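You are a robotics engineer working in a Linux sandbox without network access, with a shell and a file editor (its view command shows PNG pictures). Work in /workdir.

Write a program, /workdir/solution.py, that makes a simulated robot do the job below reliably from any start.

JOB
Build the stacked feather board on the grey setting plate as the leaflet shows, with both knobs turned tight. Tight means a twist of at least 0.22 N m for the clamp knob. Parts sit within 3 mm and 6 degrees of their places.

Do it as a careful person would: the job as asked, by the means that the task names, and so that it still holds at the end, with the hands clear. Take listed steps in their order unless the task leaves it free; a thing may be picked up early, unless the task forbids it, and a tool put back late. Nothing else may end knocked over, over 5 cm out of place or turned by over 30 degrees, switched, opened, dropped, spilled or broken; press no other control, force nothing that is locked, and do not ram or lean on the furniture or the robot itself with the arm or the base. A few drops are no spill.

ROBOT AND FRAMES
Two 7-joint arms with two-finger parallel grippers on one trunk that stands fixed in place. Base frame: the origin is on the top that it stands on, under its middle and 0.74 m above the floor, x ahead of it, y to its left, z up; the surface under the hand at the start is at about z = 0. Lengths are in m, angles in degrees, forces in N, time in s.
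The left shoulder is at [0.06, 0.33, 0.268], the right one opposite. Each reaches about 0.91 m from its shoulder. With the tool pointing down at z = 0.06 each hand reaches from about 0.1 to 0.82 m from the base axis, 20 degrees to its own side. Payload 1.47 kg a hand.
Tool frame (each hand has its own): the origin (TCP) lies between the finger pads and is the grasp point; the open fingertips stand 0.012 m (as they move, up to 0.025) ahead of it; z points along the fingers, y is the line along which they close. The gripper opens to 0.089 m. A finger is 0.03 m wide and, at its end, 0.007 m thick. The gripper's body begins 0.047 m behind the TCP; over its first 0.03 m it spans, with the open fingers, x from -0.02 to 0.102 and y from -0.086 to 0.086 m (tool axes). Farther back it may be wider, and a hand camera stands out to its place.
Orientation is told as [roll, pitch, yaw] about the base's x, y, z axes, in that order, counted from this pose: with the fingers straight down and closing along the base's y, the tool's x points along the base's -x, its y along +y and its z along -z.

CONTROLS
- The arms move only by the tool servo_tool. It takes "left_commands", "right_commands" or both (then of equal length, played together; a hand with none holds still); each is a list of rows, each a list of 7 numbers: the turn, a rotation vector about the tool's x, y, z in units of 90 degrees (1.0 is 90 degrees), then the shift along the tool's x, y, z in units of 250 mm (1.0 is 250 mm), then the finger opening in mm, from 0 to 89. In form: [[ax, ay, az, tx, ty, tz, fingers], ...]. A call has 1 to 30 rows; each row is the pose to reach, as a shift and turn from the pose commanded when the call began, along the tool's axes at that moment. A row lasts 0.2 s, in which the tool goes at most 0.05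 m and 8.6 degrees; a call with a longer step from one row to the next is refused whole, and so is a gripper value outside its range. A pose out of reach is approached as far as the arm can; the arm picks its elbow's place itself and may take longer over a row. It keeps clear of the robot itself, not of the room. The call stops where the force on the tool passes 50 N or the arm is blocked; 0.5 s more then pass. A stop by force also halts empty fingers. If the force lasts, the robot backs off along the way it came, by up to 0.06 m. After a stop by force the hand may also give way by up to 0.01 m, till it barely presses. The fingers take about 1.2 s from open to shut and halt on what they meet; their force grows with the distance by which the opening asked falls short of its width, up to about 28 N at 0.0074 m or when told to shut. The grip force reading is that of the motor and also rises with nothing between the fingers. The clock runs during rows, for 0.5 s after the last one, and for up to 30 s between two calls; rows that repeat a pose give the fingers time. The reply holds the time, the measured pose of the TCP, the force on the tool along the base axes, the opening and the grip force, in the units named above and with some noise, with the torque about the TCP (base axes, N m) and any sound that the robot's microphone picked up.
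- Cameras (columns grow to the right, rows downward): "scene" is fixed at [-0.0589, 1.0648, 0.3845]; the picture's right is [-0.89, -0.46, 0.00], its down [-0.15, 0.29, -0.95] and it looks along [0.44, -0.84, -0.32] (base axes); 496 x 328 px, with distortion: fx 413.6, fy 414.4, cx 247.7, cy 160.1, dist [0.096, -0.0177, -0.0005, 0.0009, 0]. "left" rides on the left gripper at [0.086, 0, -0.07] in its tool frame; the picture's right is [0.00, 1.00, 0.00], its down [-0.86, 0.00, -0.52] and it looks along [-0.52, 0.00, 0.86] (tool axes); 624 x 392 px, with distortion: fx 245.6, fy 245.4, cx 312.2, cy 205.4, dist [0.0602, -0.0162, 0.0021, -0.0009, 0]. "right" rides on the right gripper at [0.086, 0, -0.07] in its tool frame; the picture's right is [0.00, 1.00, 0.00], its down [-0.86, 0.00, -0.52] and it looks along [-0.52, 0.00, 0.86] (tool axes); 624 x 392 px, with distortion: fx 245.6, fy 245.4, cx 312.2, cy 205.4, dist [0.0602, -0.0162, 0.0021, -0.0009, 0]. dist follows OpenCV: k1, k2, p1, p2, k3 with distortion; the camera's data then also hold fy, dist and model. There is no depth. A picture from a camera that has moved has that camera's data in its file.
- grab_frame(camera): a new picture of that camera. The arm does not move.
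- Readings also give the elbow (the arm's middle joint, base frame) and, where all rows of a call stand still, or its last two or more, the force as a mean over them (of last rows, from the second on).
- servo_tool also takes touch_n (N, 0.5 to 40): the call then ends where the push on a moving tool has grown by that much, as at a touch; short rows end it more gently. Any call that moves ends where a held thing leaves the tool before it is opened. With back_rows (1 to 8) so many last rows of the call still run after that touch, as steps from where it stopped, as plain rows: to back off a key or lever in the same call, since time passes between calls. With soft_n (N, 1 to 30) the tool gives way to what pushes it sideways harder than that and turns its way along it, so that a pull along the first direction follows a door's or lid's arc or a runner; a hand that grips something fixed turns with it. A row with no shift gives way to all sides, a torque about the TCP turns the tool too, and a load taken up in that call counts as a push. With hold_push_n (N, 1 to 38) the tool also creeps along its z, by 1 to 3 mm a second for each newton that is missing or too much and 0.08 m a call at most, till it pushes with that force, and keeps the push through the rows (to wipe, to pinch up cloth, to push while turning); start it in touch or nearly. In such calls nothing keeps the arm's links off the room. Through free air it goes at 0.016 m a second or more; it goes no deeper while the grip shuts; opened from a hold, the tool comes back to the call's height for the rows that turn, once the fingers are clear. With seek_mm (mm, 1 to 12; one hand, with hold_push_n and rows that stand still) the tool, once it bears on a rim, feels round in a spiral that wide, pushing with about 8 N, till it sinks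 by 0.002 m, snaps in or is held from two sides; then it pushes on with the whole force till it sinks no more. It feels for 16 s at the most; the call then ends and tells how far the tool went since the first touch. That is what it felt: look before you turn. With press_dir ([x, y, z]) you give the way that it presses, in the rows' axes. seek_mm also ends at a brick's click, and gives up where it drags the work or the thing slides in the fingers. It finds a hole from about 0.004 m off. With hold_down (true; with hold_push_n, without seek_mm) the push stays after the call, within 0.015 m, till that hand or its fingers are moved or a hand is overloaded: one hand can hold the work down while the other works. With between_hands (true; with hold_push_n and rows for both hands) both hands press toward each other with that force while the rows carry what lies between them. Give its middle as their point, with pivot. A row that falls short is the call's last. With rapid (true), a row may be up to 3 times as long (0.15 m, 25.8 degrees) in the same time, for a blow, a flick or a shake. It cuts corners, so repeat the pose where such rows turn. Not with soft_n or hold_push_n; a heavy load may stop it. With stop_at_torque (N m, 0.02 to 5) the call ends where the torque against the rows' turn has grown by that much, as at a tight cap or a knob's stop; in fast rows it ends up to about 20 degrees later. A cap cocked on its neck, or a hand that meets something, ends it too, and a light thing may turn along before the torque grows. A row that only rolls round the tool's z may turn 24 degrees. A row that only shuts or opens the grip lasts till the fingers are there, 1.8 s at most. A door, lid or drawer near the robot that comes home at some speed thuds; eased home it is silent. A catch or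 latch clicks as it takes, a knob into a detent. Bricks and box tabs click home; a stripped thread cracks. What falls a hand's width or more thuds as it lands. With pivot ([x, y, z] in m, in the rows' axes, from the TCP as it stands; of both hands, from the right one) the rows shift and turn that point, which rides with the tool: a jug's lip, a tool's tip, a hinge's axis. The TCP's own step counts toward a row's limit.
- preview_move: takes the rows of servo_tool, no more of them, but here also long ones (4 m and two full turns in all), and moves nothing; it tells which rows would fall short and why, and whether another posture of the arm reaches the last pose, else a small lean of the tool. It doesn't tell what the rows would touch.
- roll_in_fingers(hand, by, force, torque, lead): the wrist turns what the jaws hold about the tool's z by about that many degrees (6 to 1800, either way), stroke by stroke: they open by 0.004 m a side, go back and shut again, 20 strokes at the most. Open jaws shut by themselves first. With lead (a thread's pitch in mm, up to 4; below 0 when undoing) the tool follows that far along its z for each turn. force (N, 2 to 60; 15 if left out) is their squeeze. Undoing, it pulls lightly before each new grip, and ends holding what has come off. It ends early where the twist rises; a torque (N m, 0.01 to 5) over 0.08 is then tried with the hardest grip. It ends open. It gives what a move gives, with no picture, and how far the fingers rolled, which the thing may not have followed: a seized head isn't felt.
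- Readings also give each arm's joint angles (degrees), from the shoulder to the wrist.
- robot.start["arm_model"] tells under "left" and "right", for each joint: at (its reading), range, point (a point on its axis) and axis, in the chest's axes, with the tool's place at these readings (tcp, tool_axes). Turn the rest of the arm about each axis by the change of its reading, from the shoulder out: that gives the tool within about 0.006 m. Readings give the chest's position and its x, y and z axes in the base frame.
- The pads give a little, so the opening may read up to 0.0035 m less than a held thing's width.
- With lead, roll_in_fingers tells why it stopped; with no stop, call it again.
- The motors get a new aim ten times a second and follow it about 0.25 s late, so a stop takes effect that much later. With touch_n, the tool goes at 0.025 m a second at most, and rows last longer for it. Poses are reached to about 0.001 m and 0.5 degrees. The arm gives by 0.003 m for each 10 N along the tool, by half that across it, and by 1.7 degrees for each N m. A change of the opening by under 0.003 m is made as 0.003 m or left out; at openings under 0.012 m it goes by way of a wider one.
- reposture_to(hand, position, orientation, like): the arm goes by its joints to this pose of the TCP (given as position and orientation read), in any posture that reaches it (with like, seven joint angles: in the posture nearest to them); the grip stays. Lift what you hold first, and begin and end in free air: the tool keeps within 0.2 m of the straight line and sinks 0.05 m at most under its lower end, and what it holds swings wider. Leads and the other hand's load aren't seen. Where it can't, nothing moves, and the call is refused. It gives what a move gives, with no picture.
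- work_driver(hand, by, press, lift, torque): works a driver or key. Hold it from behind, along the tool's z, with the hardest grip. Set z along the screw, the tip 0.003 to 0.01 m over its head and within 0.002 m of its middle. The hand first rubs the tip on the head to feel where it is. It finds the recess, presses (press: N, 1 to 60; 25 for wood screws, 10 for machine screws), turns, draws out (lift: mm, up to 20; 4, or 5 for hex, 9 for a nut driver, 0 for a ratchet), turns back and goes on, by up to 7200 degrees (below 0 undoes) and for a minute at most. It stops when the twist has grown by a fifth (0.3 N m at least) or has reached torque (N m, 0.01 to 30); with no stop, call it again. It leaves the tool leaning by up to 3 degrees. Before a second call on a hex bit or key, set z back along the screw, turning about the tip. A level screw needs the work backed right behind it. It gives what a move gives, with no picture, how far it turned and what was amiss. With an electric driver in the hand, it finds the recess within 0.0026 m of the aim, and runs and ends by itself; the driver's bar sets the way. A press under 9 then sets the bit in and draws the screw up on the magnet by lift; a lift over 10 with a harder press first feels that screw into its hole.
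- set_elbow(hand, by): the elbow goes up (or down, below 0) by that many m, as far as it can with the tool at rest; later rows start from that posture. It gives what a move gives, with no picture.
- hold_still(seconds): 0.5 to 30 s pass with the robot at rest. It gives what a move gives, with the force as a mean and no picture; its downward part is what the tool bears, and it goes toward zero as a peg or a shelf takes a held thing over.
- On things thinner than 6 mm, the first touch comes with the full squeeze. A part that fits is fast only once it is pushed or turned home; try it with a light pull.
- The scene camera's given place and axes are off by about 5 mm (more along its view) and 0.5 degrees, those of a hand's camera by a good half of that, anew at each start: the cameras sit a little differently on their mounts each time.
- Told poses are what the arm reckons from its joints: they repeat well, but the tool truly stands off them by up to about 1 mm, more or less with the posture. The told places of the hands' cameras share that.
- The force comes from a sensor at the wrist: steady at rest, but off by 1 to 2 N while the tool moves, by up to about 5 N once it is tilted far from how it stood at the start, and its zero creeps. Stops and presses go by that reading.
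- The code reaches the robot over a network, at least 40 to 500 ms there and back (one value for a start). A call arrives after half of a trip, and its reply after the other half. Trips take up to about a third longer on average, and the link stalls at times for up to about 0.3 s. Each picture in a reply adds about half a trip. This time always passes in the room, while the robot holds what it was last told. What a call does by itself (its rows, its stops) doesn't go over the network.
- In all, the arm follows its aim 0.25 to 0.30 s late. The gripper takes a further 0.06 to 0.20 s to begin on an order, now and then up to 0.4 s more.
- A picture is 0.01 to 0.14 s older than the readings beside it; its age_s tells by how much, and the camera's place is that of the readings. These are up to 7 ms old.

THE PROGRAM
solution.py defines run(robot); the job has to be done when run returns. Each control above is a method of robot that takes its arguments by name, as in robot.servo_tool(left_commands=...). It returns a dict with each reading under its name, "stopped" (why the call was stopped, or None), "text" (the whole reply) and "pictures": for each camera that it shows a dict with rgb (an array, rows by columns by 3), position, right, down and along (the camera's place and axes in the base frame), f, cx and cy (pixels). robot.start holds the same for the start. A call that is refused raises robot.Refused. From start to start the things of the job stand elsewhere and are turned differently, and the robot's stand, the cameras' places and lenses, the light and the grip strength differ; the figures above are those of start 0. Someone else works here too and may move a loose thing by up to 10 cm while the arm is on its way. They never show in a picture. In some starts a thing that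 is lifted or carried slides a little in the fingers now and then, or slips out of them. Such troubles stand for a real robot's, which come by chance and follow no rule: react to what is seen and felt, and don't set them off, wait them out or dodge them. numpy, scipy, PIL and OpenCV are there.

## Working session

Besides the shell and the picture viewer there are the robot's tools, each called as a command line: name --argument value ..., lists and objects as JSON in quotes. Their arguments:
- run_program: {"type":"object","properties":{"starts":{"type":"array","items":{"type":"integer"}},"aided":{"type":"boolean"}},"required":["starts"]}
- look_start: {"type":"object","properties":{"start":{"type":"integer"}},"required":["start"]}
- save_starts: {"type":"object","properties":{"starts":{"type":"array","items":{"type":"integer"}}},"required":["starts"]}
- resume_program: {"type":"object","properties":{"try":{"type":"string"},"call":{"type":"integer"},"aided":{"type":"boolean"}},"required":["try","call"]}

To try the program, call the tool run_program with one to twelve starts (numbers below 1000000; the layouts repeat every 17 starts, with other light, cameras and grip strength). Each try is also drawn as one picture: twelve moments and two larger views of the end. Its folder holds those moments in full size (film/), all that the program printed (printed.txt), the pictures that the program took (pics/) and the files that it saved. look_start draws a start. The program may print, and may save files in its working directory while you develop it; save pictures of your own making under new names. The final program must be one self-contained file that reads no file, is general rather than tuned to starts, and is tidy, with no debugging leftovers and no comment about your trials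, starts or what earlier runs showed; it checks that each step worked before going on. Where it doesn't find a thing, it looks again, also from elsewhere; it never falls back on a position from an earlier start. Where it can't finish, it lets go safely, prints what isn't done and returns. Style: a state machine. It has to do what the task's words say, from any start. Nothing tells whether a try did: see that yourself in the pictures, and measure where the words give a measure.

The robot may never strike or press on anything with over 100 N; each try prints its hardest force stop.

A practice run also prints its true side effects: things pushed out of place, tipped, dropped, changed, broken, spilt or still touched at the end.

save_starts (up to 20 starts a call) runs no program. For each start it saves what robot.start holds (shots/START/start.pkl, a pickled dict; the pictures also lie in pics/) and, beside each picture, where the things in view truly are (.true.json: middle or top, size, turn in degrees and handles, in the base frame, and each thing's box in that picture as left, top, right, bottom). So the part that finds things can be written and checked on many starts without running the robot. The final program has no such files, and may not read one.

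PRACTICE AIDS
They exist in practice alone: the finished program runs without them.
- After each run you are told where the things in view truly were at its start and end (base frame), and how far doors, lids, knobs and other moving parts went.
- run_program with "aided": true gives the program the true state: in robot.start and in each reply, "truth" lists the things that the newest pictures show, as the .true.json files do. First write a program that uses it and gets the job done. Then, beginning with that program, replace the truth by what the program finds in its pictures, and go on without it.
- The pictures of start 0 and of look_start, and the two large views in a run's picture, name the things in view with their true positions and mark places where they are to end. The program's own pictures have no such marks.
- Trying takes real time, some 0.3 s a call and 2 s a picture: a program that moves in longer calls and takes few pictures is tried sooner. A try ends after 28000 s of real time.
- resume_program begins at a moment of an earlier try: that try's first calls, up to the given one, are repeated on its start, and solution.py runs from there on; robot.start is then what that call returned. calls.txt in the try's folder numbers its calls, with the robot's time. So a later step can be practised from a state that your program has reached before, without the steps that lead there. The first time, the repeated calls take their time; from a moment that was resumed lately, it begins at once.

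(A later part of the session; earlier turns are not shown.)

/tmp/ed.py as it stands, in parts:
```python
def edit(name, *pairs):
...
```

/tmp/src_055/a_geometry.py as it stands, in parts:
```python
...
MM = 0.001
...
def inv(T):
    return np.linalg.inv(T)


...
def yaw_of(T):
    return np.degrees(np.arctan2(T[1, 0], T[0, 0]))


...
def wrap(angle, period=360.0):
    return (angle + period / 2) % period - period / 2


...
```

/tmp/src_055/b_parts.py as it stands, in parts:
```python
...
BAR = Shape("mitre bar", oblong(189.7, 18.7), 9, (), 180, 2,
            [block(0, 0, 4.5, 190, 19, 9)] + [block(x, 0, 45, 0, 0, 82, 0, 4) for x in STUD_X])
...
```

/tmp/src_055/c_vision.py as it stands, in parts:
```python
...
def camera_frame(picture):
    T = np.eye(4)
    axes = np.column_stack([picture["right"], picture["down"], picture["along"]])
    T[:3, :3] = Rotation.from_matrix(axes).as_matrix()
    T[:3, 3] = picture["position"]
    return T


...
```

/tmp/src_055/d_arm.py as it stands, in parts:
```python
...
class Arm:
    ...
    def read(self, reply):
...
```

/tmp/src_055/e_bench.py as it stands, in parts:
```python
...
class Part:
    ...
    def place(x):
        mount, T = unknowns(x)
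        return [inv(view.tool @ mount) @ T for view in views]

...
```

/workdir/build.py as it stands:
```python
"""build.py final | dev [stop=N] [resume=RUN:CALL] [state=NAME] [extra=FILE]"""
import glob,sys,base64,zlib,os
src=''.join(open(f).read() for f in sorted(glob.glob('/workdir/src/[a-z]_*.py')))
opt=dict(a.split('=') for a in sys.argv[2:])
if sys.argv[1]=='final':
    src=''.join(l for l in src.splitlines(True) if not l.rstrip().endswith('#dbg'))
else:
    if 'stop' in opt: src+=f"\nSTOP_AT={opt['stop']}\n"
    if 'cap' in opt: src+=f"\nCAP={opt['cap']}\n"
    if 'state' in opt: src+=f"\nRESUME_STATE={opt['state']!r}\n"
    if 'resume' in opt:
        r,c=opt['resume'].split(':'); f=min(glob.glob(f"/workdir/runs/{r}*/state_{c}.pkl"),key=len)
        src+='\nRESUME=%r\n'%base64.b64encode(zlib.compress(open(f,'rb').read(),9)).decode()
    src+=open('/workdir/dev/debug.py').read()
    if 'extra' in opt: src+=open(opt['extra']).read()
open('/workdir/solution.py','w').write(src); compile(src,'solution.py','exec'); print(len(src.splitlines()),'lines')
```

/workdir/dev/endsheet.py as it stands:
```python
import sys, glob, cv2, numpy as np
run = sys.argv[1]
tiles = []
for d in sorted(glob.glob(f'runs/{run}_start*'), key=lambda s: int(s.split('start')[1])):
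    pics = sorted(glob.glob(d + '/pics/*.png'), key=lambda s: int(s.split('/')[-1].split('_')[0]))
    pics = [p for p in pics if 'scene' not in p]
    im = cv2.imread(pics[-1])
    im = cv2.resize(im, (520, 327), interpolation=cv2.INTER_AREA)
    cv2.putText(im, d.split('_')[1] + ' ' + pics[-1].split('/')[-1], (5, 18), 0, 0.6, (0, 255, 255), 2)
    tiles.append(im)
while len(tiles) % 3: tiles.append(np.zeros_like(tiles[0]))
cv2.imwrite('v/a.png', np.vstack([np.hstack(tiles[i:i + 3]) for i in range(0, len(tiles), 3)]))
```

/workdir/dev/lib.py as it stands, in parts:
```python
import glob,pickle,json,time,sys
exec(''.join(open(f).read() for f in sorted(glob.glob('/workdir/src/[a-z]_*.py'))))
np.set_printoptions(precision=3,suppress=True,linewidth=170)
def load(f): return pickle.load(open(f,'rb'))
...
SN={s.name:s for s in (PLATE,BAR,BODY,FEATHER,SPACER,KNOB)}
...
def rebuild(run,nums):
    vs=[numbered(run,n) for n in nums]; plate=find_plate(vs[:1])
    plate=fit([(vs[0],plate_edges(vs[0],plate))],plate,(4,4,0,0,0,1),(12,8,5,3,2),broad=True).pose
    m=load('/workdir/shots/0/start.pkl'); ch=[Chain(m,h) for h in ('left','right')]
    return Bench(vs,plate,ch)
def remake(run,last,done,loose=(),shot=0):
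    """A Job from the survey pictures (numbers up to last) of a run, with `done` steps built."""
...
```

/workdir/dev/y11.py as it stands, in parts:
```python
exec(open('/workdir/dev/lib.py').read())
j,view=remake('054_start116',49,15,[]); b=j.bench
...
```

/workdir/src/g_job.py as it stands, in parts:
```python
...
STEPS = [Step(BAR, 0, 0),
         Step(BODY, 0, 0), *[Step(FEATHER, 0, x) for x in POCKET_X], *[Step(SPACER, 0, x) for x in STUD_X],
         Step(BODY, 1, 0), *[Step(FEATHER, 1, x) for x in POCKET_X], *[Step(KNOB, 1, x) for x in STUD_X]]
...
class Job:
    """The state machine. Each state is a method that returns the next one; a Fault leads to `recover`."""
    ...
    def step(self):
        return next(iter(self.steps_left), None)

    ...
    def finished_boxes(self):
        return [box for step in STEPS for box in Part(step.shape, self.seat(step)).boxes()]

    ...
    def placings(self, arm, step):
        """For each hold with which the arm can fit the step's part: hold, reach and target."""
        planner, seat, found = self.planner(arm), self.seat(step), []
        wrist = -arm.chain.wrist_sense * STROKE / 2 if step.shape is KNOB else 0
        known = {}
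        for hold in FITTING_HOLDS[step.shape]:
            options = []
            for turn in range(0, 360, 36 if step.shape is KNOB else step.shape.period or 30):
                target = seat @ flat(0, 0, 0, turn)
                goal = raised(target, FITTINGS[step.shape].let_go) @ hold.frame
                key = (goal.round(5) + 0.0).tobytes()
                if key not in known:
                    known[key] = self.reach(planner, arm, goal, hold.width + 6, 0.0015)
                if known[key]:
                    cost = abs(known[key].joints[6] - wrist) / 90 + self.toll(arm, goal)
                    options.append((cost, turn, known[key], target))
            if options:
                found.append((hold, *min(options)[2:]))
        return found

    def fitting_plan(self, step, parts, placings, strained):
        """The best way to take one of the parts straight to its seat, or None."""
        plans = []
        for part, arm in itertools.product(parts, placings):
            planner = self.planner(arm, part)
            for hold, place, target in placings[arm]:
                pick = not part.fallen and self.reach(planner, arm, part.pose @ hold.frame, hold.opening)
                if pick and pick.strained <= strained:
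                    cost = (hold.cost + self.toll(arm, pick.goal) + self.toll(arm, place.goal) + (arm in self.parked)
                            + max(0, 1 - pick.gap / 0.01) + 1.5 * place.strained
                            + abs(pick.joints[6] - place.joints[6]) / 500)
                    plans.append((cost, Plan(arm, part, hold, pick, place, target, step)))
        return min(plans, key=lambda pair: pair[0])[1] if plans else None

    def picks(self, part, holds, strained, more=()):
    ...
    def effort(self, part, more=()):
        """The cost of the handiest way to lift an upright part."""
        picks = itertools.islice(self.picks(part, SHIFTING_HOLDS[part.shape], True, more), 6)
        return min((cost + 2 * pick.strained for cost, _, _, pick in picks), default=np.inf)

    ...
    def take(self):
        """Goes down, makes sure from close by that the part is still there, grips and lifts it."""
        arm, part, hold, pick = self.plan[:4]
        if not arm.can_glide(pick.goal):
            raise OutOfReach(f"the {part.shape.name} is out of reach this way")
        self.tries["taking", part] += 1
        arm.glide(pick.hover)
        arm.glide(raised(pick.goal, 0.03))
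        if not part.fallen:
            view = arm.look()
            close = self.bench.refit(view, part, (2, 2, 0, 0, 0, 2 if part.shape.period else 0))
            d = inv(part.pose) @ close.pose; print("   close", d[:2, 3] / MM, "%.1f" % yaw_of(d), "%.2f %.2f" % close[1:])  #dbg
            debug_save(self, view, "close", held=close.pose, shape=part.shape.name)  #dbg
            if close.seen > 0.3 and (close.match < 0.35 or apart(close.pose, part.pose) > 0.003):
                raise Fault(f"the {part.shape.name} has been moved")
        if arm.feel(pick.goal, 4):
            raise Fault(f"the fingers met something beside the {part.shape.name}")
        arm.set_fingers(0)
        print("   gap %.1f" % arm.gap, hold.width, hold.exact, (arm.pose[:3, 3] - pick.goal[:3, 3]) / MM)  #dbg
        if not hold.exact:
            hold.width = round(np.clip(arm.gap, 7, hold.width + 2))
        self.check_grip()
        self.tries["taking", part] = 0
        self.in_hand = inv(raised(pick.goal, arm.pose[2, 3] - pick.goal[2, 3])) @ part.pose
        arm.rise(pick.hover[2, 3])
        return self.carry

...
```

```bash
cd /workdir; python dev/endsheet.py 056; cat > dev/y12.py <<'E'
import sys,glob,pickle,os
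src=sys.argv[1]
exec(open('/workdir/dev/lib.py').read().replace('/workdir/src/',src+'/'))
class Pk(pickle.Pickler):
    def persistent_id(s,o):
        if isinstance(o,Shape): return 'shape:'+o.name
        if isinstance(o,Fake): return 'robot'
        if isinstance(o,type) and globals().get(o.__name__) is o and o.__module__==Job.__module__: return 'class:'+o.__name__
class U(pickle.Unpickler):
    def persistent_load(s,k): return None if k=='robot' else SN[k[6:]] if k.startswith('shape:') else globals()[k[6:]]
for d in sorted(glob.glob('/workdir/runs/05[56]_start*'))[int(sys.argv[2])::int(sys.argv[3])]:
    run=d.split('/')[-1]; cache=f'/tmp/job_{run}.pkl'
    if not os.path.exists(cache):
        fs=sorted([f for f in glob.glob(d+'/pics/*.json') if 'scene' not in f],key=lambda f:int(f.split('/')[-1].split('_')[0]))
        nums=[]
        for f in fs:
            n=int(f.split('/')[-1].split('_')[0]); T=camera_frame(json.load(open(f)))@inv(CAM)
            if n and T[2,3]<0.135: break
            nums.append(n)
        j,_=remake(run,nums[-2],0); Pk(open(cache,'wb')).dump(j)
    j=U(open(cache,'rb')).load(); j.parked={a for a in j.arms if a is not j.crew[-1]}
    bar=[p for p in j.bench.loose if p.shape is BAR]
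    j.bench.loose=[p for p in j.bench.loose if p in bar or j.effort(p,j.finished_boxes())<np.clip(j.effort(p)+1,3,10)]
    pl={a:j.placings(a,STEPS[0]) for a in j.crew}
    p=j.fitting_plan(STEPS[0],bar,pl,False) or j.fitting_plan(STEPS[0],bar,pl,True)
    print(run,p and (p.arm.hand,'pick',round(p.pick.joints[6]),'gap %.1f'%(p.pick.gap/MM),'place',round(p.place.joints[6]),bool(p.place.strained),'gap %.1f'%(p.place.gap/MM),'turn',round(wrap(yaw_of(p.target)-yaw_of(p.part.pose)))),flush=True)
E
(OMP_NUM_THREADS=1 python dev/y12.py /tmp/src_055 0 2 > /tmp/o1.txt 2>&1 & OMP_NUM_THREADS=1 python dev/y12.py /tmp/src_055 1 2 > /tmp/o2.txt 2>&1; wait); cat /tmp/o1.txt /tmp/o2.txt | grep -v ' cal ' | sort
```

```text
        ~~~~~~^^^^^^^^^^^^^^^^
        ~~~~~~^^^^^^^^^^^^^^^^
    j,_=remake(run,nums[-2],0); Pk(open(cache,'wb')).dump(j)
    j,_=remake(run,nums[-2],0); Pk(open(cache,'wb')).dump(j)
  File "/workdir/dev/y12.py", line 20, in <module>
  File "/workdir/dev/y12.py", line 20, in <module>
  File "<string>", line 84, in remake
  File "<string>", line 84, in remake
  File "<string>", line 89, in apart
  File "<string>", line 89, in apart
055_start119 ('right', 'pick', -32, 'gap 8.1', 'place', -27, False, 'gap 1.6', 'turn', 1)
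055_start120 ('left', 'pick', -79, 'gap 27.8', 'place', -74, False, 'gap 1.6', 'turn', -5)
055_start121 ('left', 'pick', 84, 'gap 5.3', 'place', 77, False, 'gap 1.6', 'turn', 8)
055_start122 ('right', 'pick', -32, 'gap 15.9', 'place', -29, False, 'gap 1.6', 'turn', 3)
055_start123 ('right', 'pick', 135, 'gap 3.5', 'place', -31, False, 'gap 1.6', 'turn', 178)
055_start124 ('left', 'pick', 64, 'gap 25.4', 'place', 60, False, 'gap 1.6', 'turn', 3)
055_start125 ('right', 'pick', 158, 'gap 19.3', 'place', -23, False, 'gap 1.6', 'turn', -170)
055_start126 ('right', 'pick', -47, 'gap 18.7', 'place', -31, False, 'gap 1.6', 'turn', -6)
055_start127 ('right', 'pick', -60, 'gap 10.9', 'place', -42, False, 'gap 1.6', 'turn', -11)
Traceback (most recent call last):
Traceback (most recent call last):
TypeError: 'NoneType' object is not subscriptable
TypeError: 'NoneType' object is not subscriptable
```

View /workdir/v/a.png

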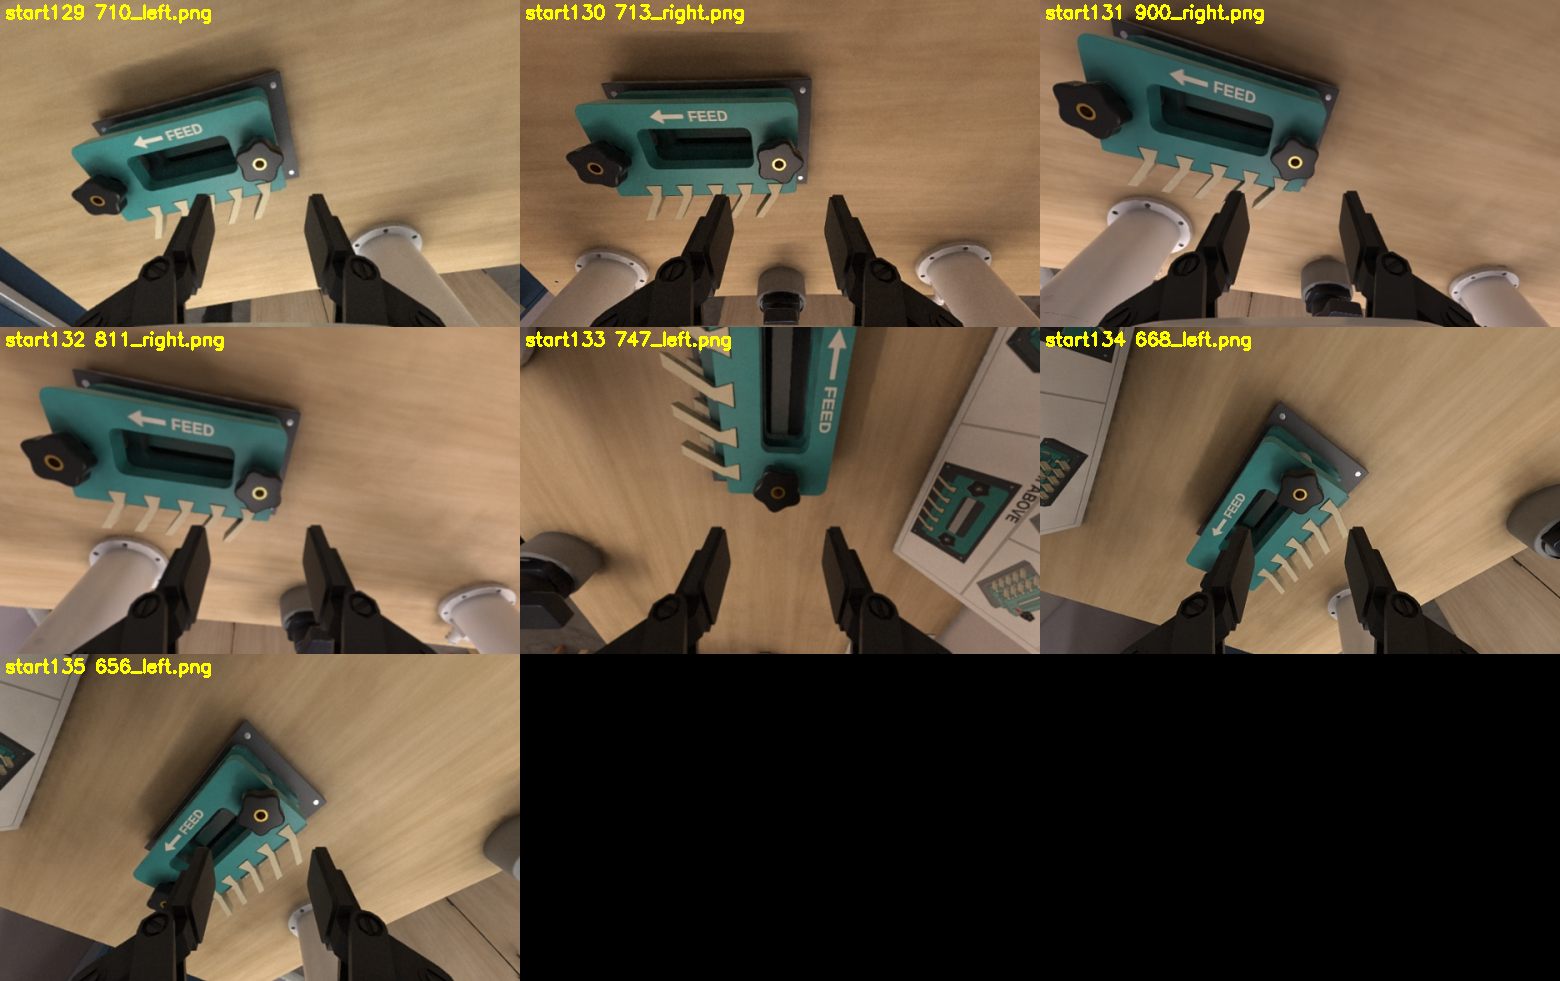

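```bash
cd /workdir; cat > /tmp/e1.py <<'E'
exec(open('/workdir/dev/ed.py').read())
edit('g_job.py','''            if options:
                found.append((hold, *min(options)[2:]))
''','''            found += [(hold, *option[2:]) for option in sorted(options)[:2 if step.shape is BAR else 1]]
''',
'''        """The best way to take one of the parts straight to its seat, or None."""
''','''        """The best way to take one of the parts straight to its seat, or None; the bar is not swung without need."""
''',
'''                            + abs(pick.joints[6] - place.joints[6]) / 500)
''','''                            + abs(pick.joints[6] - place.joints[6]) / 500)
                    if part.shape is BAR:
                        cost += abs(wrap(yaw_of(target) - yaw_of(part.pose))) / 90 + abs(place.joints[6]) / 300
''')
E
python /tmp/e1.py; sed -i "s/plate=find_plate(vs\[:1\])\$/plate=find_plate(vs[:1]); plate=find_plate(vs[:3]) if plate is None else plate/" dev/lib.py; 
(OMP_NUM_THREADS=1 python dev/y12.py /tmp/src_055 0 2 > /tmp/o1.txt 2>&1 & OMP_NUM_THREADS=1 python dev/y12.py /tmp/src_055 1 2 > /tmp/o2.txt 2>&1; wait); cat /tmp/o1.txt /tmp/o2.txt | grep -v ' cal ' | sort; echo; (OMP_NUM_THREADS=1 python dev/y12.py /workdir/src 0 2 > /tmp/o1.txt 2>&1 & OMP_NUM_THREADS=1 python dev/y12.py /workdir/src 1 2 > /tmp/o2.txt 2>&1; wait); cat /tmp/o1.txt /tmp/o2.txt | grep -v ' cal ' | sort
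```

```text
055_start119 ('right', 'pick', -32, 'gap 8.1', 'place', -27, False, 'gap 1.6', 'turn', 1)
055_start120 ('left', 'pick', -79, 'gap 27.8', 'place', -74, False, 'gap 1.6', 'turn', -5)
055_start121 ('left', 'pick', 84, 'gap 5.3', 'place', 77, False, 'gap 1.6', 'turn', 8)
055_start122 ('right', 'pick', -32, 'gap 15.9', 'place', -29, False, 'gap 1.6', 'turn', 3)
055_start123 ('right', 'pick', 135, 'gap 3.5', 'place', -31, False, 'gap 1.6', 'turn', 178)
055_start124 ('left', 'pick', 64, 'gap 25.4', 'place', 60, False, 'gap 1.6', 'turn', 3)
055_start125 ('right', 'pick', 158, 'gap 19.3', 'place', -23, False, 'gap 1.6', 'turn', -170)
055_start126 ('right', 'pick', -47, 'gap 18.7', 'place', -31, False, 'gap 1.6', 'turn', -6)
055_start127 ('right', 'pick', -60, 'gap 10.9', 'place', -42, False, 'gap 1.6', 'turn', -11)
055_start128 ('left', 'pick', 37, 'gap 27.2', 'place', 47, False, 'gap 1.6', 'turn', 14)
056_start129 ('left', 'pick', 55, 'gap 6.9', 'place', 48, False, 'gap 1.6', 'turn', -2)
056_start130 ('right', 'pick', -35, 'gap 24.8', 'place', -34, False, 'gap 1.6', 'turn', 10)
056_start131 ('right', 'pick', -32, 'gap 6.3', 'place', -23, False, 'gap 1.6', 'turn', -3)
056_start132 ('right', 'pick', -20, 'gap 27.0', 'place', -23, False, 'gap 1.6', 'turn', 12)
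056_start133 ('left', 'pick', 89, 'gap 3.1', 'place', -73, False, 'gap 1.6', 'turn', -177)
056_start134 ('right', 'pick', -28, 'gap 7.8', 'place', -27, False, 'gap 1.6', 'turn', 6)
056_start135 ('right', 'pick', 145, 'gap 19.5', 'place', -25, False, 'gap 1.6', 'turn', 179)

055_start119 ('right', 'pick', -32, 'gap 8.1', 'place', -27, False, 'gap 1.6', 'turn', 1)
055_start120 ('left', 'pick', -79, 'gap 27.8', 'place', -74, False, 'gap 1.6', 'turn', -5)
055_start121 ('left', 'pick', 84, 'gap 5.3', 'place', 77, False, 'gap 1.6', 'turn', 8)
055_start122 ('right', 'pick', -32, 'gap 15.9', 'place', -29, False, 'gap 1.6', 'turn', 3)
055_start123 ('right', 'pick', 135, 'gap 3.5', 'place', 146, False, 'gap 1.6', 'turn', -2)
055_start124 ('left', 'pick', 64, 'gap 25.4', 'place', 60, False, 'gap 1.6', 'turn', 3)
055_start125 ('right', 'pick', 158, 'gap 19.3', 'place', 155, False, 'gap 1.6', 'turn', 10)
055_start126 ('right', 'pick', -47, 'gap 18.7', 'place', -31, False, 'gap 1.6', 'turn', -6)
055_start127 ('right', 'pick', -60, 'gap 10.9', 'place', -42, False, 'gap 1.6', 'turn', -11)
055_start128 ('left', 'pick', 37, 'gap 27.2', 'place', 47, False, 'gap 1.6', 'turn', 14)
056_start129 ('left', 'pick', -119, 'gap 12.6', 'place', -127, False, 'gap 1.6', 'turn', -2)
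056_start130 ('right', 'pick', -35, 'gap 24.8', 'place', -34, False, 'gap 1.6', 'turn', 10)
056_start131 ('right', 'pick', -32, 'gap 6.3', 'place', -23, False, 'gap 1.6', 'turn', -3)
056_start132 ('right', 'pick', -20, 'gap 27.0', 'place', -23, False, 'gap 1.6', 'turn', 12)
056_start133 ('left', 'pick', 89, 'gap 3.1', 'place', 97, False, 'gap 1.6', 'turn', 3)
056_start134 ('right', 'pick', -28, 'gap 7.8', 'place', -27, False, 'gap 1.6', 'turn', 6)
056_start135 ('right', 'pick', 145, 'gap 19.5', 'place', 153, False, 'gap 1.6', 'turn', -1)
```

```bash
cd /workdir; python build.py final; awk 'length>120' solution.py; grep -c dbg solution.py; diff /tmp/solution_055.py solution.py; rm -rf /tmp/src_057; cp -r src /tmp/src_057; cp solution.py /tmp/solution_057.py; python -c "import solution"
```

```text
2070 lines
0
1521,1522c1521
<             if options:
<                 found.append((hold, *min(options)[2:]))
---
>             found += [(hold, *option[2:]) for option in sorted(options)[:2 if step.shape is BAR else 1]]
1526c1525
<         """The best way to take one of the parts straight to its seat, or None."""
---
>         """The best way to take one of the parts straight to its seat, or None; the bar is not swung without need."""
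1535a1535,1536
>                     if part.shape is BAR:
>                         cost += abs(wrap(yaw_of(target) - yaw_of(part.pose))) / 90 + abs(place.joints[6]) / 300
```

run_program --starts '[140,142,146,150,151,152,147,148,136,138]'

```text
start 140: the program ran to its end; ended at 1442 s after 842 calls; force stops 0; side effects: none; picture: runs/057_start140/film.png
truly, at the start (base frame, m): mitre bar middle [0.438, 0.093, 0.045], turned -88.0 degrees; feather board body middle [0.207, 0.284, 0.01], turned 89.0 degrees; feather middle [0.492, -0.025, 0.008], turned -2.0 degrees; feather middle [0.237, -0.124, 0.008], turned -57.0 degrees; feather middle [0.211, -0.205, 0.008], turned 53.0 degrees; feather board body middle [0.38, 0.385, 0.01], turned 67.0 degrees; feather middle [0.497, 0.087, 0.008], turned 171.0 degrees; feather middle [0.292, -0.36, 0.008], turned -10.0 degrees; feather middle [0.427, -0.349, 0.008], turned -103.0 degrees; feather middle [0.295, -0.216, 0.008], turned -126.0 degrees; feather middle [0.327, -0.114, 0.008], turned -107.0 degrees; spacer middle [0.545, -0.306, 0.014], turned -5.0 degrees; spacer middle [0.362, -0.221, 0.014], turned 114.0 degrees; clamp knob middle [0.461, -0.112, 0.013], turned 70.0 degrees; clamp knob middle [0.486, -0.233, 0.013], turned -30.0 degrees; handle knob middle [0.33, -0.523, 0.076], turned -90.0 degrees
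truly, at the end (base frame, m): mitre bar middle [0.35, 0.119, 0.053], turned -90.0 degrees; feather board body middle [0.343, 0.119, 0.074], turned -89.0 degrees; feather middle [0.289, 0.118, 0.029], turned -90.0 degrees; feather middle [0.29, 0.086, 0.076], turned -90.0 degrees; feather middle [0.289, 0.183, 0.029], turned -91.0 degrees; feather middle [0.29, 0.054, 0.076], turned -90.0 degrees; feather board body middle [0.343, 0.119, 0.028], turned -90.0 degrees; feather middle [0.289, 0.15, 0.076], turned -90.0 degrees; feather middle [0.29, 0.118, 0.076], turned -90.0 degrees; feather middle [0.289, 0.182, 0.076], turned -90.0 degrees; feather middle [0.289, 0.055, 0.029], turned -90.0 degrees; feather middle [0.29, 0.086, 0.029], turned -90.0 degrees; spacer middle [0.35, 0.041, 0.051], turned 56.0 degrees; spacer middle [0.351, 0.197, 0.051], turned 144.0 degrees; clamp knob middle [0.351, 0.198, 0.096], turned 50.0 degrees; clamp knob middle [0.351, 0.041, 0.096], turned -53.0 degrees
take: the left hand was stopped (stopped in row 7 (left hand): the held thing left the tool; the commanded pose is now the measured one)
take: the left hand was stopped (stopped in row 7 (left hand): the held thing left the tool; the commanded pose is now the measured one)
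line_up: the feather has slid in the fingers
approach: the left arm has no clear route
approach: the feather is not where it was
approach: the right arm has no clear route
take: the left hand was stopped (stopped in row 6 (left hand): the held thing left the tool; the commanded pose is now the measured one)
The feather board is built.

start 142: the program ran to its end; ended at 1354 s after 758 calls; force stops 0; side effects: none; picture: runs/057_start142/film.png
truly, at the start (base frame, m): mitre bar middle [0.425, 0.271, 0.045], turned -100.0 degrees; feather board body middle [0.153, 0.487, 0.01], turned -89.0 degrees; feather middle [0.246, -0.027, 0.008], turned -52.0 degrees; feather middle [0.136, 0.143, 0.008], turned 115.0 degrees; feather middle [0.184, -0.096, 0.008], turned -89.0 degrees; feather middle [0.265, 0.055, 0.008], turned -176.0 degrees; feather middle [0.546, -0.08, 0.008], turned -93.0 degrees; feather board body middle [0.361, 0.497, 0.01], turned 106.0 degrees; feather middle [0.168, 0.293, 0.008], turned -50.0 degrees; feather middle [0.142, 0.077, 0.008], turned -2.0 degrees; feather middle [0.381, -0.007, 0.008], turned -175.0 degrees; feather middle [0.266, -0.112, 0.008], turned -150.0 degrees; feather middle [0.325, -0.224, 0.008], turned 34.0 degrees; spacer middle [0.424, 0.119, 0.014], turned 169.0 degrees; spacer middle [0.091, -0.032, 0.014], turned -123.0 degrees; clamp knob middle [0.367, 0.083, 0.013], turned -35.0 degrees
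truly, at the end (base frame, m): mitre bar middle [0.3, 0.22, 0.053], turned -90.0 degrees; feather board body middle [0.294, 0.221, 0.074], turned -90.0 degrees; feather middle [0.241, 0.188, 0.029], turned -90.0 degrees; feather middle [0.241, 0.189, 0.076], turned -91.0 degrees; feather middle [0.241, 0.285, 0.029], turned -91.0 degrees; feather middle [0.241, 0.221, 0.076], turned -91.0 degrees; feather middle [0.24, 0.156, 0.076], turned -91.0 degrees; feather board body middle [0.294, 0.221, 0.028], turned -90.0 degrees; feather middle [0.24, 0.157, 0.029], turned -91.0 degrees; feather middle [0.241, 0.284, 0.076], turned -91.0 degrees; feather middle [0.241, 0.253, 0.029], turned -91.0 degrees; feather middle [0.24, 0.221, 0.029], turned -90.0 degrees; feather middle [0.241, 0.252, 0.076], turned -91.0 degrees; spacer middle [0.3, 0.298, 0.051], turned -131.0 degrees; spacer middle [0.3, 0.142, 0.051], turned -153.0 degrees; clamp knob middle [0.301, 0.142, 0.096], turned -15.0 degrees
approach: the right arm could not bring the feather to its place
enter: the feather has slid in the fingers
line_up: the feather has slid in the fingers
take: the right hand was stopped (stopped in row 6 (right hand): the held thing left the tool; the commanded pose is now the measured one)
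take: the left hand was stopped (stopped in row 5 (left hand): the held thing left the tool; the commanded pose is now the measured one)
approach: the right arm could not bring the feather to its place
The feather board is built.

start 146: the program ran to its end; ended at 1097 s after 638 calls; force stops 0; side effects: none; picture: runs/057_start146/film.png
truly, at the start (base frame, m): mitre bar middle [0.447, 0.592, 0.045], turned -88.0 degrees; feather board body middle [0.154, 0.808, 0.01], turned -101.0 degrees; feather middle [0.372, 0.345, 0.008], turned -22.0 degrees; feather middle [0.147, 0.598, 0.008], turned -100.0 degrees; feather middle [0.44, 0.289, 0.008], turned -116.0 degrees; feather middle [0.305, 0.222, 0.008], turned -23.0 degrees; feather middle [0.164, 0.483, 0.008], turned -155.0 degrees; feather board body middle [0.39, 0.837, 0.01], turned -105.0 degrees; feather middle [0.142, 0.267, 0.008], turned 178.0 degrees; feather middle [0.441, 0.113, 0.008], turned -108.0 degrees; feather middle [0.536, 0.175, 0.008], turned 78.0 degrees; feather middle [0.35, 0.095, 0.008], turned 175.0 degrees; feather middle [0.254, 0.356, 0.008], turned -103.0 degrees; spacer middle [0.222, 0.508, 0.014], turned 93.0 degrees; spacer middle [0.492, 0.644, 0.014], turned 178.0 degrees; clamp knob middle [0.482, 0.415, 0.013], turned 88.0 degrees
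truly, at the end (base frame, m): mitre bar middle [0.35, 0.571, 0.053], turned -90.0 degrees; feather board body middle [0.342, 0.57, 0.074], turned -90.0 degrees; feather middle [0.289, 0.569, 0.029], turned -90.0 degrees; feather middle [0.289, 0.602, 0.029], turned -90.0 degrees; feather middle [0.288, 0.634, 0.076], turned -90.0 degrees; feather middle [0.289, 0.538, 0.076], turned -91.0 degrees; feather board body middle [0.342, 0.57, 0.028], turned -90.0 degrees; feather middle [0.289, 0.506, 0.076], turned -91.0 degrees; feather middle [0.289, 0.537, 0.029], turned -90.0 degrees; feather middle [0.289, 0.602, 0.076], turned -91.0 degrees; feather middle [0.288, 0.634, 0.029], turned -90.0 degrees; feather middle [0.288, 0.57, 0.076], turned -90.0 degrees; spacer middle [0.35, 0.648, 0.051], turned 93.0 degrees; clamp knob middle [0.351, 0.494, 0.096], turned 55.0 degrees; clamp knob middle [0.351, 0.65, 0.096], turned 58.0 degrees; leg middle [0.332, -0.436, 0.022], turned -87.0 degrees
take: the feather is out of reach this way
The feather board is built.

start 150: the program ran to its end; ended at 1353 s after 720 calls; force stops 0; side effects: none; picture: runs/057_start150/film.png
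truly, at the start (base frame, m): mitre bar middle [0.436, 0.295, 0.045], turned -93.0 degrees; feather board body middle [0.198, 0.519, 0.01], turned -65.0 degrees; feather middle [0.246, -0.092, 0.008], turned 5.0 degrees; feather middle [0.175, 0.228, 0.008], turned 9.0 degrees; feather middle [0.282, 0.03, 0.008], turned 170.0 degrees; feather middle [0.164, -0.161, 0.008], turned 179.0 degrees; feather middle [0.47, -0.003, 0.008], turned -69.0 degrees; feather board body middle [0.453, 0.563, 0.01], turned -87.0 degrees; feather middle [0.083, 0.217, 0.008], turned -167.0 degrees; feather middle [0.119, 0.07, 0.008], turned -138.0 degrees; feather middle [0.492, 0.116, 0.008], turned 84.0 degrees; feather middle [0.404, 0.003, 0.008], turned -12.0 degrees; feather middle [0.353, 0.079, 0.008], turned -161.0 degrees; spacer middle [0.369, -0.184, 0.014], turned 57.0 degrees; spacer middle [0.572, -0.073, 0.014], turned -154.0 degrees; clamp knob middle [0.492, 0.348, 0.013], turned 173.0 degrees
truly, at the end (base frame, m): mitre bar middle [0.35, 0.27, 0.053], turned -90.0 degrees; feather board body middle [0.343, 0.27, 0.074], turned -91.0 degrees; feather middle [0.29, 0.205, 0.029], turned -90.0 degrees; feather middle [0.29, 0.27, 0.076], turned -91.0 degrees; feather middle [0.29, 0.302, 0.076], turned -91.0 degrees; feather middle [0.289, 0.238, 0.076], turned -92.0 degrees; feather middle [0.289, 0.301, 0.029], turned -91.0 degrees; feather board body middle [0.343, 0.27, 0.028], turned -90.0 degrees; feather middle [0.288, 0.206, 0.076], turned -92.0 degrees; feather middle [0.29, 0.27, 0.029], turned -91.0 degrees; feather middle [0.29, 0.334, 0.076], turned -91.0 degrees; feather middle [0.29, 0.238, 0.029], turned -92.0 degrees; feather middle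 [0.289, 0.334, 0.029], turned -91.0 degrees; spacer middle [0.35, 0.347, 0.051], turned 114.0 degrees; spacer middle [0.35, 0.192, 0.051], turned -153.0 degrees; clamp knob middle [0.35, 0.348, 0.096], turned 129.0 degrees
lower: the feather has slid in the fingers
line_up: the feather has slid in the fingers
The feather board is built.

start 151: the program ran to its end; ended at 1024 s after 579 calls; force stops 0; side effects: none; picture: runs/057_start151/film.png
truly, at the start (base frame, m): mitre bar middle [0.442, 0.211, 0.045], turned -96.0 degrees; feather board body middle [0.236, 0.507, 0.01], turned -146.0 degrees; feather middle [0.272, 0.043, 0.008], turned 16.0 degrees; feather middle [0.395, -0.238, 0.008], turned 22.0 degrees; feather middle [0.278, -0.063, 0.008], turned 143.0 degrees; feather middle [0.486, 0.032, 0.008], turned 102.0 degrees; feather middle [0.24, -0.166, 0.008], turned -116.0 degrees; feather board body middle [0.45, 0.438, 0.01], turned -104.0 degrees; feather middle [0.446, -0.15, 0.008], turned -54.0 degrees; feather middle [0.349, 0.008, 0.008], turned 117.0 degrees; feather middle [0.198, 0.191, 0.008], turned 142.0 degrees; feather middle [0.601, -0.072, 0.008], turned 116.0 degrees; feather middle [0.245, -0.265, 0.008], turned 25.0 degrees; spacer middle [0.499, 0.097, 0.014], turned 68.0 degrees; spacer middle [0.181, 0.292, 0.014], turned 149.0 degrees; clamp knob middle [0.455, -0.054, 0.013], turned -52.0 degrees
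truly, at the end (base frame, m): mitre bar middle [0.35, 0.22, 0.053], turned -90.0 degrees; feather board body middle [0.343, 0.22, 0.074], turned -90.0 degrees; feather middle [0.289, 0.22, 0.029], turned -91.0 degrees; feather middle [0.289, 0.188, 0.029], turned -91.0 degrees; feather middle [0.289, 0.22, 0.076], turned -91.0 degrees; feather middle [0.288, 0.156, 0.029], turned -91.0 degrees; feather middle [0.289, 0.284, 0.029], turned -91.0 degrees; feather board body middle [0.342, 0.22, 0.028], turned -90.0 degrees; feather middle [0.289, 0.252, 0.029], turned -91.0 degrees; feather middle [0.289, 0.252, 0.076], turned -91.0 degrees; feather middle [0.289, 0.284, 0.076], turned -91.0 degrees; feather middle [0.289, 0.188, 0.076], turned -91.0 degrees; feather middle [0.289, 0.156, 0.076], turned -92.0 degrees; spacer middle [0.35, 0.298, 0.051], turned 97.0 degrees; spacer middle [0.35, 0.142, 0.051], turned 175.0 degrees; clamp knob middle [0.351, 0.297, 0.096], turned -54.0 degrees
The feather board is built.

start 152: the program ran to its end; ended at 1125 s after 621 calls; force stops 0; side effects: none; picture: runs/057_start152/film.png
truly, at the start (base frame, m): mitre bar middle [0.453, 0.276, 0.045], turned -89.0 degrees; feather board body middle [0.147, 0.568, 0.01], turned -99.0 degrees; feather middle [0.296, 0.089, 0.008], turned 148.0 degrees; feather middle [0.191, 0.357, 0.008], turned 44.0 degrees; feather middle [0.45, 0.051, 0.008], turned 134.0 degrees; feather middle [0.408, -0.052, 0.008], turned 55.0 degrees; feather board body middle [0.335, 0.535, 0.01], turned 59.0 degrees; feather middle [0.5, 0.338, 0.008], turned 178.0 degrees; feather middle [0.217, 0.038, 0.008], turned -162.0 degrees; feather middle [0.21, 0.233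, 0.008], turned 96.0 degrees; feather middle [0.511, -0.041, 0.008], turned 3.0 degrees; spacer middle [0.391, -0.223, 0.014], turned -133.0 degrees; spacer middle [0.303, -0.08, 0.014], turned 7.0 degrees; clamp knob middle [0.331, 0.017, 0.013], turned 111.0 degrees; clamp knob middle [0.408, 0.13, 0.013], turned 103.0 degrees; feather board leaflet middle [0.644, 0.27, 0.133], turned -90.0 degrees
truly, at the end (base frame, m): mitre bar middle [0.35, 0.27, 0.053], turned -90.0 degrees; feather board body middle [0.342, 0.27, 0.074], turned -90.0 degrees; feather middle [0.289, 0.271, 0.029], turned -91.0 degrees; feather middle [0.289, 0.27, 0.076], turned -91.0 degrees; feather middle [0.288, 0.207, 0.029], turned -91.0 degrees; feather middle [0.288, 0.238, 0.029], turned -91.0 degrees; feather middle [0.289, 0.303, 0.029], turned -91.0 degrees; feather board body middle [0.342, 0.27, 0.028], turned -90.0 degrees; feather middle [0.289, 0.302, 0.076], turned -91.0 degrees; feather middle [0.289, 0.334, 0.076], turned -91.0 degrees; feather middle [0.288, 0.206, 0.076], turned -91.0 degrees; feather middle [0.289, 0.335, 0.029], turned -91.0 degrees; feather middle [0.289, 0.238, 0.076], turned -90.0 degrees; spacer middle [0.35, 0.348, 0.051], turned -72.0 degrees; spacer middle [0.35, 0.192, 0.051], turned 37.0 degrees; clamp knob middle [0.35, 0.349, 0.096], turned 127.0 degrees
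approach: the left arm has no clear route
take: the body has been moved
The feather board is built.

start 147: the program ran to its end; ended at 1168 s after 627 calls; force stops 0; side effects: none; picture: runs/057_start147/film.png
truly, at the start (base frame, m): mitre bar middle [0.456, 0.042, 0.045], turned -100.0 degrees; feather board body middle [0.261, 0.302, 0.01], turned 170.0 degrees; feather middle [0.392, -0.193, 0.008], turned -89.0 degrees; feather middle [0.359, -0.075, 0.008], turned 80.0 degrees; feather middle [0.346, -0.304, 0.008], turned -64.0 degrees; feather board body middle [0.514, 0.393, 0.01], turned -152.0 degrees; feather middle [0.209, -0.263, 0.008], turned 74.0 degrees; feather middle [0.275, -0.178, 0.008], turned 15.0 degrees; feather middle [0.569, -0.354, 0.008], turned -176.0 degrees; feather middle [0.505, -0.279, 0.008], turned -145.0 degrees; feather middle [0.241, -0.398, 0.008], turned -99.0 degrees; clamp knob middle [0.346, -0.374, 0.013], turned -52.0 degrees; clamp knob middle [0.438, -0.127, 0.013], turned -142.0 degrees; handle knob middle [0.33, -0.573, 0.076], turned -90.0 degrees; pusher handle middle [0.33, -0.67, 0.092], turned -90.0 degrees; feather board leaflet middle [0.626, 0.059, 0.133], turned -83.0 degrees
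truly, at the end (base frame, m): mitre bar middle [0.35, 0.071, 0.053], turned -90.0 degrees; feather board body middle [0.343, 0.071, 0.028], turned -90.0 degrees; feather middle [0.289, 0.039, 0.076], turned -91.0 degrees; feather middle [0.289, 0.071, 0.029], turned -91.0 degrees; feather middle [0.289, 0.039, 0.029], turned -91.0 degrees; feather middle [0.289, 0.102, 0.076], turned -91.0 degrees; feather middle [0.289, 0.007, 0.029], turned -91.0 degrees; feather board body middle [0.343, 0.07, 0.074], turned -90.0 degrees; feather middle [0.289, 0.071, 0.076], turned -91.0 degrees; feather middle [0.289, 0.134, 0.076], turned -91.0 degrees; feather middle [0.289, 0.103, 0.029], turned -91.0 degrees; feather middle [0.29, 0.135, 0.029], turned -91.0 degrees; feather middle [0.289, 0.007, 0.076], turned -91.0 degrees; spacer middle [0.35, -0.008, 0.051], turned -143.0 degrees; spacer middle [0.35, 0.148, 0.051], turned 89.0 degrees; clamp knob middle [0.351, 0.148, 0.096], turned -17.0 degrees
The feather board is built.

start 148: the program ran to its end; ended at 1329 s after 657 calls; force stops 0; side effects: none; picture: runs/057_start148/film.png
truly, at the start (base frame, m): mitre bar middle [0.392, 0.235, 0.045], turned -87.0 degrees; feather board body middle [0.213, 0.482, 0.01], turned -124.0 degrees; feather middle [0.074, 0.071, 0.008], turned 48.0 degrees; feather middle [0.376, -0.024, 0.008], turned 151.0 degrees; feather middle [0.125, -0.1, 0.008], turned -119.0 degrees; feather middle [0.23, -0.07, 0.008], turned 122.0 degrees; feather middle [0.179, -0.223, 0.008], turned 104.0 degrees; feather board body middle [0.401, 0.504, 0.01], turned -102.0 degrees; feather middle [0.403, -0.132, 0.008], turned 57.0 degrees; feather middle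 [0.269, 0.053, 0.008], turned 138.0 degrees; feather middle [0.607, -0.052, 0.008], turned 103.0 degrees; feather middle [0.479, -0.063, 0.008], turned -153.0 degrees; feather middle [0.307, -0.14, 0.008], turned -139.0 degrees; spacer middle [0.178, 0.237, 0.014], turned -163.0 degrees; spacer middle [0.364, 0.045, 0.014], turned 46.0 degrees; clamp knob middle [0.455, 0.208, 0.013], turned -155.0 degrees
truly, at the end (base frame, m): mitre bar middle [0.3, 0.22, 0.053], turned -90.0 degrees; feather board body middle [0.293, 0.219, 0.074], turned -90.0 degrees; feather middle [0.24, 0.187, 0.076], turned -90.0 degrees; feather middle [0.239, 0.283, 0.076], turned -90.0 degrees; feather middle [0.24, 0.252, 0.029], turned -91.0 degrees; feather middle [0.24, 0.156, 0.029], turned -91.0 degrees; feather middle [0.24, 0.155, 0.076], turned -90.0 degrees; feather board body middle [0.294, 0.22, 0.028], turned -90.0 degrees; feather middle [0.24, 0.188, 0.029], turned -91.0 degrees; feather middle [0.239, 0.251, 0.076], turned -91.0 degrees; feather middle [0.239, 0.219, 0.076], turned -90.0 degrees; feather middle [0.24, 0.22, 0.029], turned -91.0 degrees; feather middle [0.24, 0.284, 0.029], turned -91.0 degrees; spacer middle [0.3, 0.141, 0.051], turned -98.0 degrees; spacer middle [0.3, 0.298, 0.051], turned 77.0 degrees; clamp knob middle [0.299, 0.142, 0.096], turned 167.0 degrees
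approach: the right arm could not bring the feather to its place
approach: the right arm could not bring the feather to its place
take: the feather is out of reach this way
The feather board is built.

start 136: the program ran to its end; ended at 1392 s after 677 calls; force stops 0; side effects: none; picture: runs/057_start136/film.png
truly, at the start (base frame, m): mitre bar middle [0.441, 0.225, 0.045], turned -91.0 degrees; feather board body middle [0.232, 0.51, 0.01], turned -99.0 degrees; feather middle [0.392, -0.022, 0.008], turned 152.0 degrees; feather middle [0.503, 0.154, 0.008], turned -108.0 degrees; feather middle [0.339, 0.053, 0.008], turned -179.0 degrees; feather middle [0.137, -0.213, 0.008], turned 116.0 degrees; feather middle [0.188, 0.163, 0.008], turned -107.0 degrees; feather board body middle [0.433, 0.463, 0.01], turned 103.0 degrees; feather middle [0.055, -0.098, 0.008], turned 60.0 degrees; feather middle [0.417, 0.066, 0.008], turned -73.0 degrees; feather middle [0.187, 0.038, 0.008], turned 179.0 degrees; feather middle [0.27, -0.007, 0.008], turned 37.0 degrees; feather middle [0.498, -0.103, 0.008], turned 166.0 degrees; spacer middle [0.224, 0.242, 0.014], turned -171.0 degrees; spacer middle [0.488, 0.291, 0.014], turned -143.0 degrees; clamp knob middle [0.324, -0.211, 0.013], turned 79.0 degrees
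truly, at the end (base frame, m): mitre bar middle [0.35, 0.221, 0.053], turned -90.0 degrees; feather board body middle [0.344, 0.22, 0.074], turned -91.0 degrees; feather middle [0.291, 0.284, 0.076], turned -91.0 degrees; feather middle [0.289, 0.284, 0.029], turned -91.0 degrees; feather middle [0.29, 0.22, 0.076], turned -91.0 degrees; feather middle [0.289, 0.157, 0.076], turned -91.0 degrees; feather middle [0.288, 0.252, 0.029], turned -90.0 degrees; feather board body middle [0.342, 0.22, 0.028], turned -90.0 degrees; feather middle [0.29, 0.188, 0.076], turned -91.0 degrees; feather middle [0.289, 0.22, 0.029], turned -91.0 degrees; feather middle [0.291, 0.252, 0.076], turned -91.0 degrees; feather middle [0.288, 0.156, 0.029], turned -91.0 degrees; feather middle [0.289, 0.188, 0.029], turned -91.0 degrees; spacer middle [0.35, 0.298, 0.051], turned -143.0 degrees; spacer middle [0.349, 0.142, 0.051], turned -143.0 degrees; clamp knob middle [0.35, 0.3, 0.096], turned 83.0 degrees
enter: the feather has slid in the fingers
line_up: the feather has slid in the fingers
The feather board is built.

start 138: the program ran to its end; ended at 1423 s after 738 calls; force stops 0; side effects: none; picture: runs/057_start138/film.png
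truly, at the start (base frame, m): mitre bar middle [0.437, 0.291, 0.045], turned -98.0 degrees; feather board body middle [0.139, 0.506, 0.01], turned -137.0 degrees; feather middle [0.499, 0.304, 0.008], turned -15.0 degrees; feather middle [0.213, 0.204, 0.008], turned -1.0 degrees; feather middle [0.356, 0.14, 0.008], turned -177.0 degrees; feather middle [0.559, -0.008, 0.008], turned -59.0 degrees; feather middle [0.203, -0.09, 0.008], turned -37.0 degrees; feather board body middle [0.386, 0.674, 0.01], turned -87.0 degrees; feather middle [0.527, -0.076, 0.008], turned -96.0 degrees; feather middle [0.368, 0.221, 0.008], turned 95.0 degrees; feather middle [0.07, 0.189, 0.008], turned -80.0 degrees; feather middle [0.489, 0.132, 0.008], turned -62.0 degrees; feather middle [0.422, 0.06, 0.008], turned -43.0 degrees; spacer middle [0.333, 0.002, 0.014], turned 91.0 degrees; spacer middle [0.589, 0.12, 0.014], turned -65.0 degrees; clamp knob middle [0.279, 0.112, 0.013], turned 19.0 degrees
truly, at the end (base frame, m): mitre bar middle [0.35, 0.37, 0.053], turned -90.0 degrees; feather board body middle [0.343, 0.37, 0.074], turned -91.0 degrees; feather middle [0.289, 0.338, 0.029], turned -91.0 degrees; feather middle [0.289, 0.306, 0.076], turned -91.0 degrees; feather middle [0.29, 0.402, 0.076], turned -92.0 degrees; feather middle [0.291, 0.434, 0.076], turned -92.0 degrees; feather board body middle [0.342, 0.37, 0.028], turned -90.0 degrees; feather middle [0.29, 0.338, 0.076], turned -91.0 degrees; feather middle [0.289, 0.369, 0.029], turned -90.0 degrees; feather middle [0.29, 0.371, 0.076], turned -92.0 degrees; feather middle [0.289, 0.402, 0.029], turned -91.0 degrees; feather middle [0.289, 0.306, 0.029], turned -91.0 degrees; spacer middle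 [0.35, 0.292, 0.051], turned -34.0 degrees; clamp knob middle [0.35, 0.292, 0.096], turned 24.0 degrees; clamp knob middle [0.351, 0.447, 0.096], turned -65.0 degrees; leg middle [0.333, -0.636, 0.022], turned -87.0 degrees
take: the left hand was stopped (stopped in row 4 (left hand): the held thing left the tool; the commanded pose is now the measured one)
line_up: the body has slid in the fingers
The feather board is built.
```

```bash
cd /workdir; cmp solution.py /tmp/solution_057.py && echo same; ls runs | tail -15; cat dev/endsheet.py; python dev/endsheet.py 057; ls -la v/a.png
```

```text
same
056_start131
056_start132
056_start133
056_start134
056_start135
057_start136
057_start138
057_start140
057_start142
057_start146
057_start147
057_start148
057_start150
057_start151
057_start152
import sys, glob, cv2, numpy as np
run = sys.argv[1]
tiles = []
for d in sorted(glob.glob(f'runs/{run}_start*'), key=lambda s: int(s.split('start')[1])):
    pics = sorted(glob.glob(d + '/pics/*.png'), key=lambda s: int(s.split('/')[-1].split('_')[0]))
    pics = [p for p in pics if 'scene' not in p]
    im = cv2.imread(pics[-1])
    im = cv2.resize(im, (520, 327), interpolation=cv2.INTER_AREA)
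    cv2.putText(im, d.split('_')[1] + ' ' + pics[-1].split('/')[-1], (5, 18), 0, 0.6, (0, 255, 255), 2)
    tiles.append(im)
while len(tiles) % 3: tiles.append(np.zeros_like(tiles[0]))
cv2.imwrite('v/a.png', np.vstack([np.hstack(tiles[i:i + 3]) for i in range(0, len(tiles), 3)]))
-rw-r--r-- 1 agent agent 2247877 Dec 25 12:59 v/a.png
```

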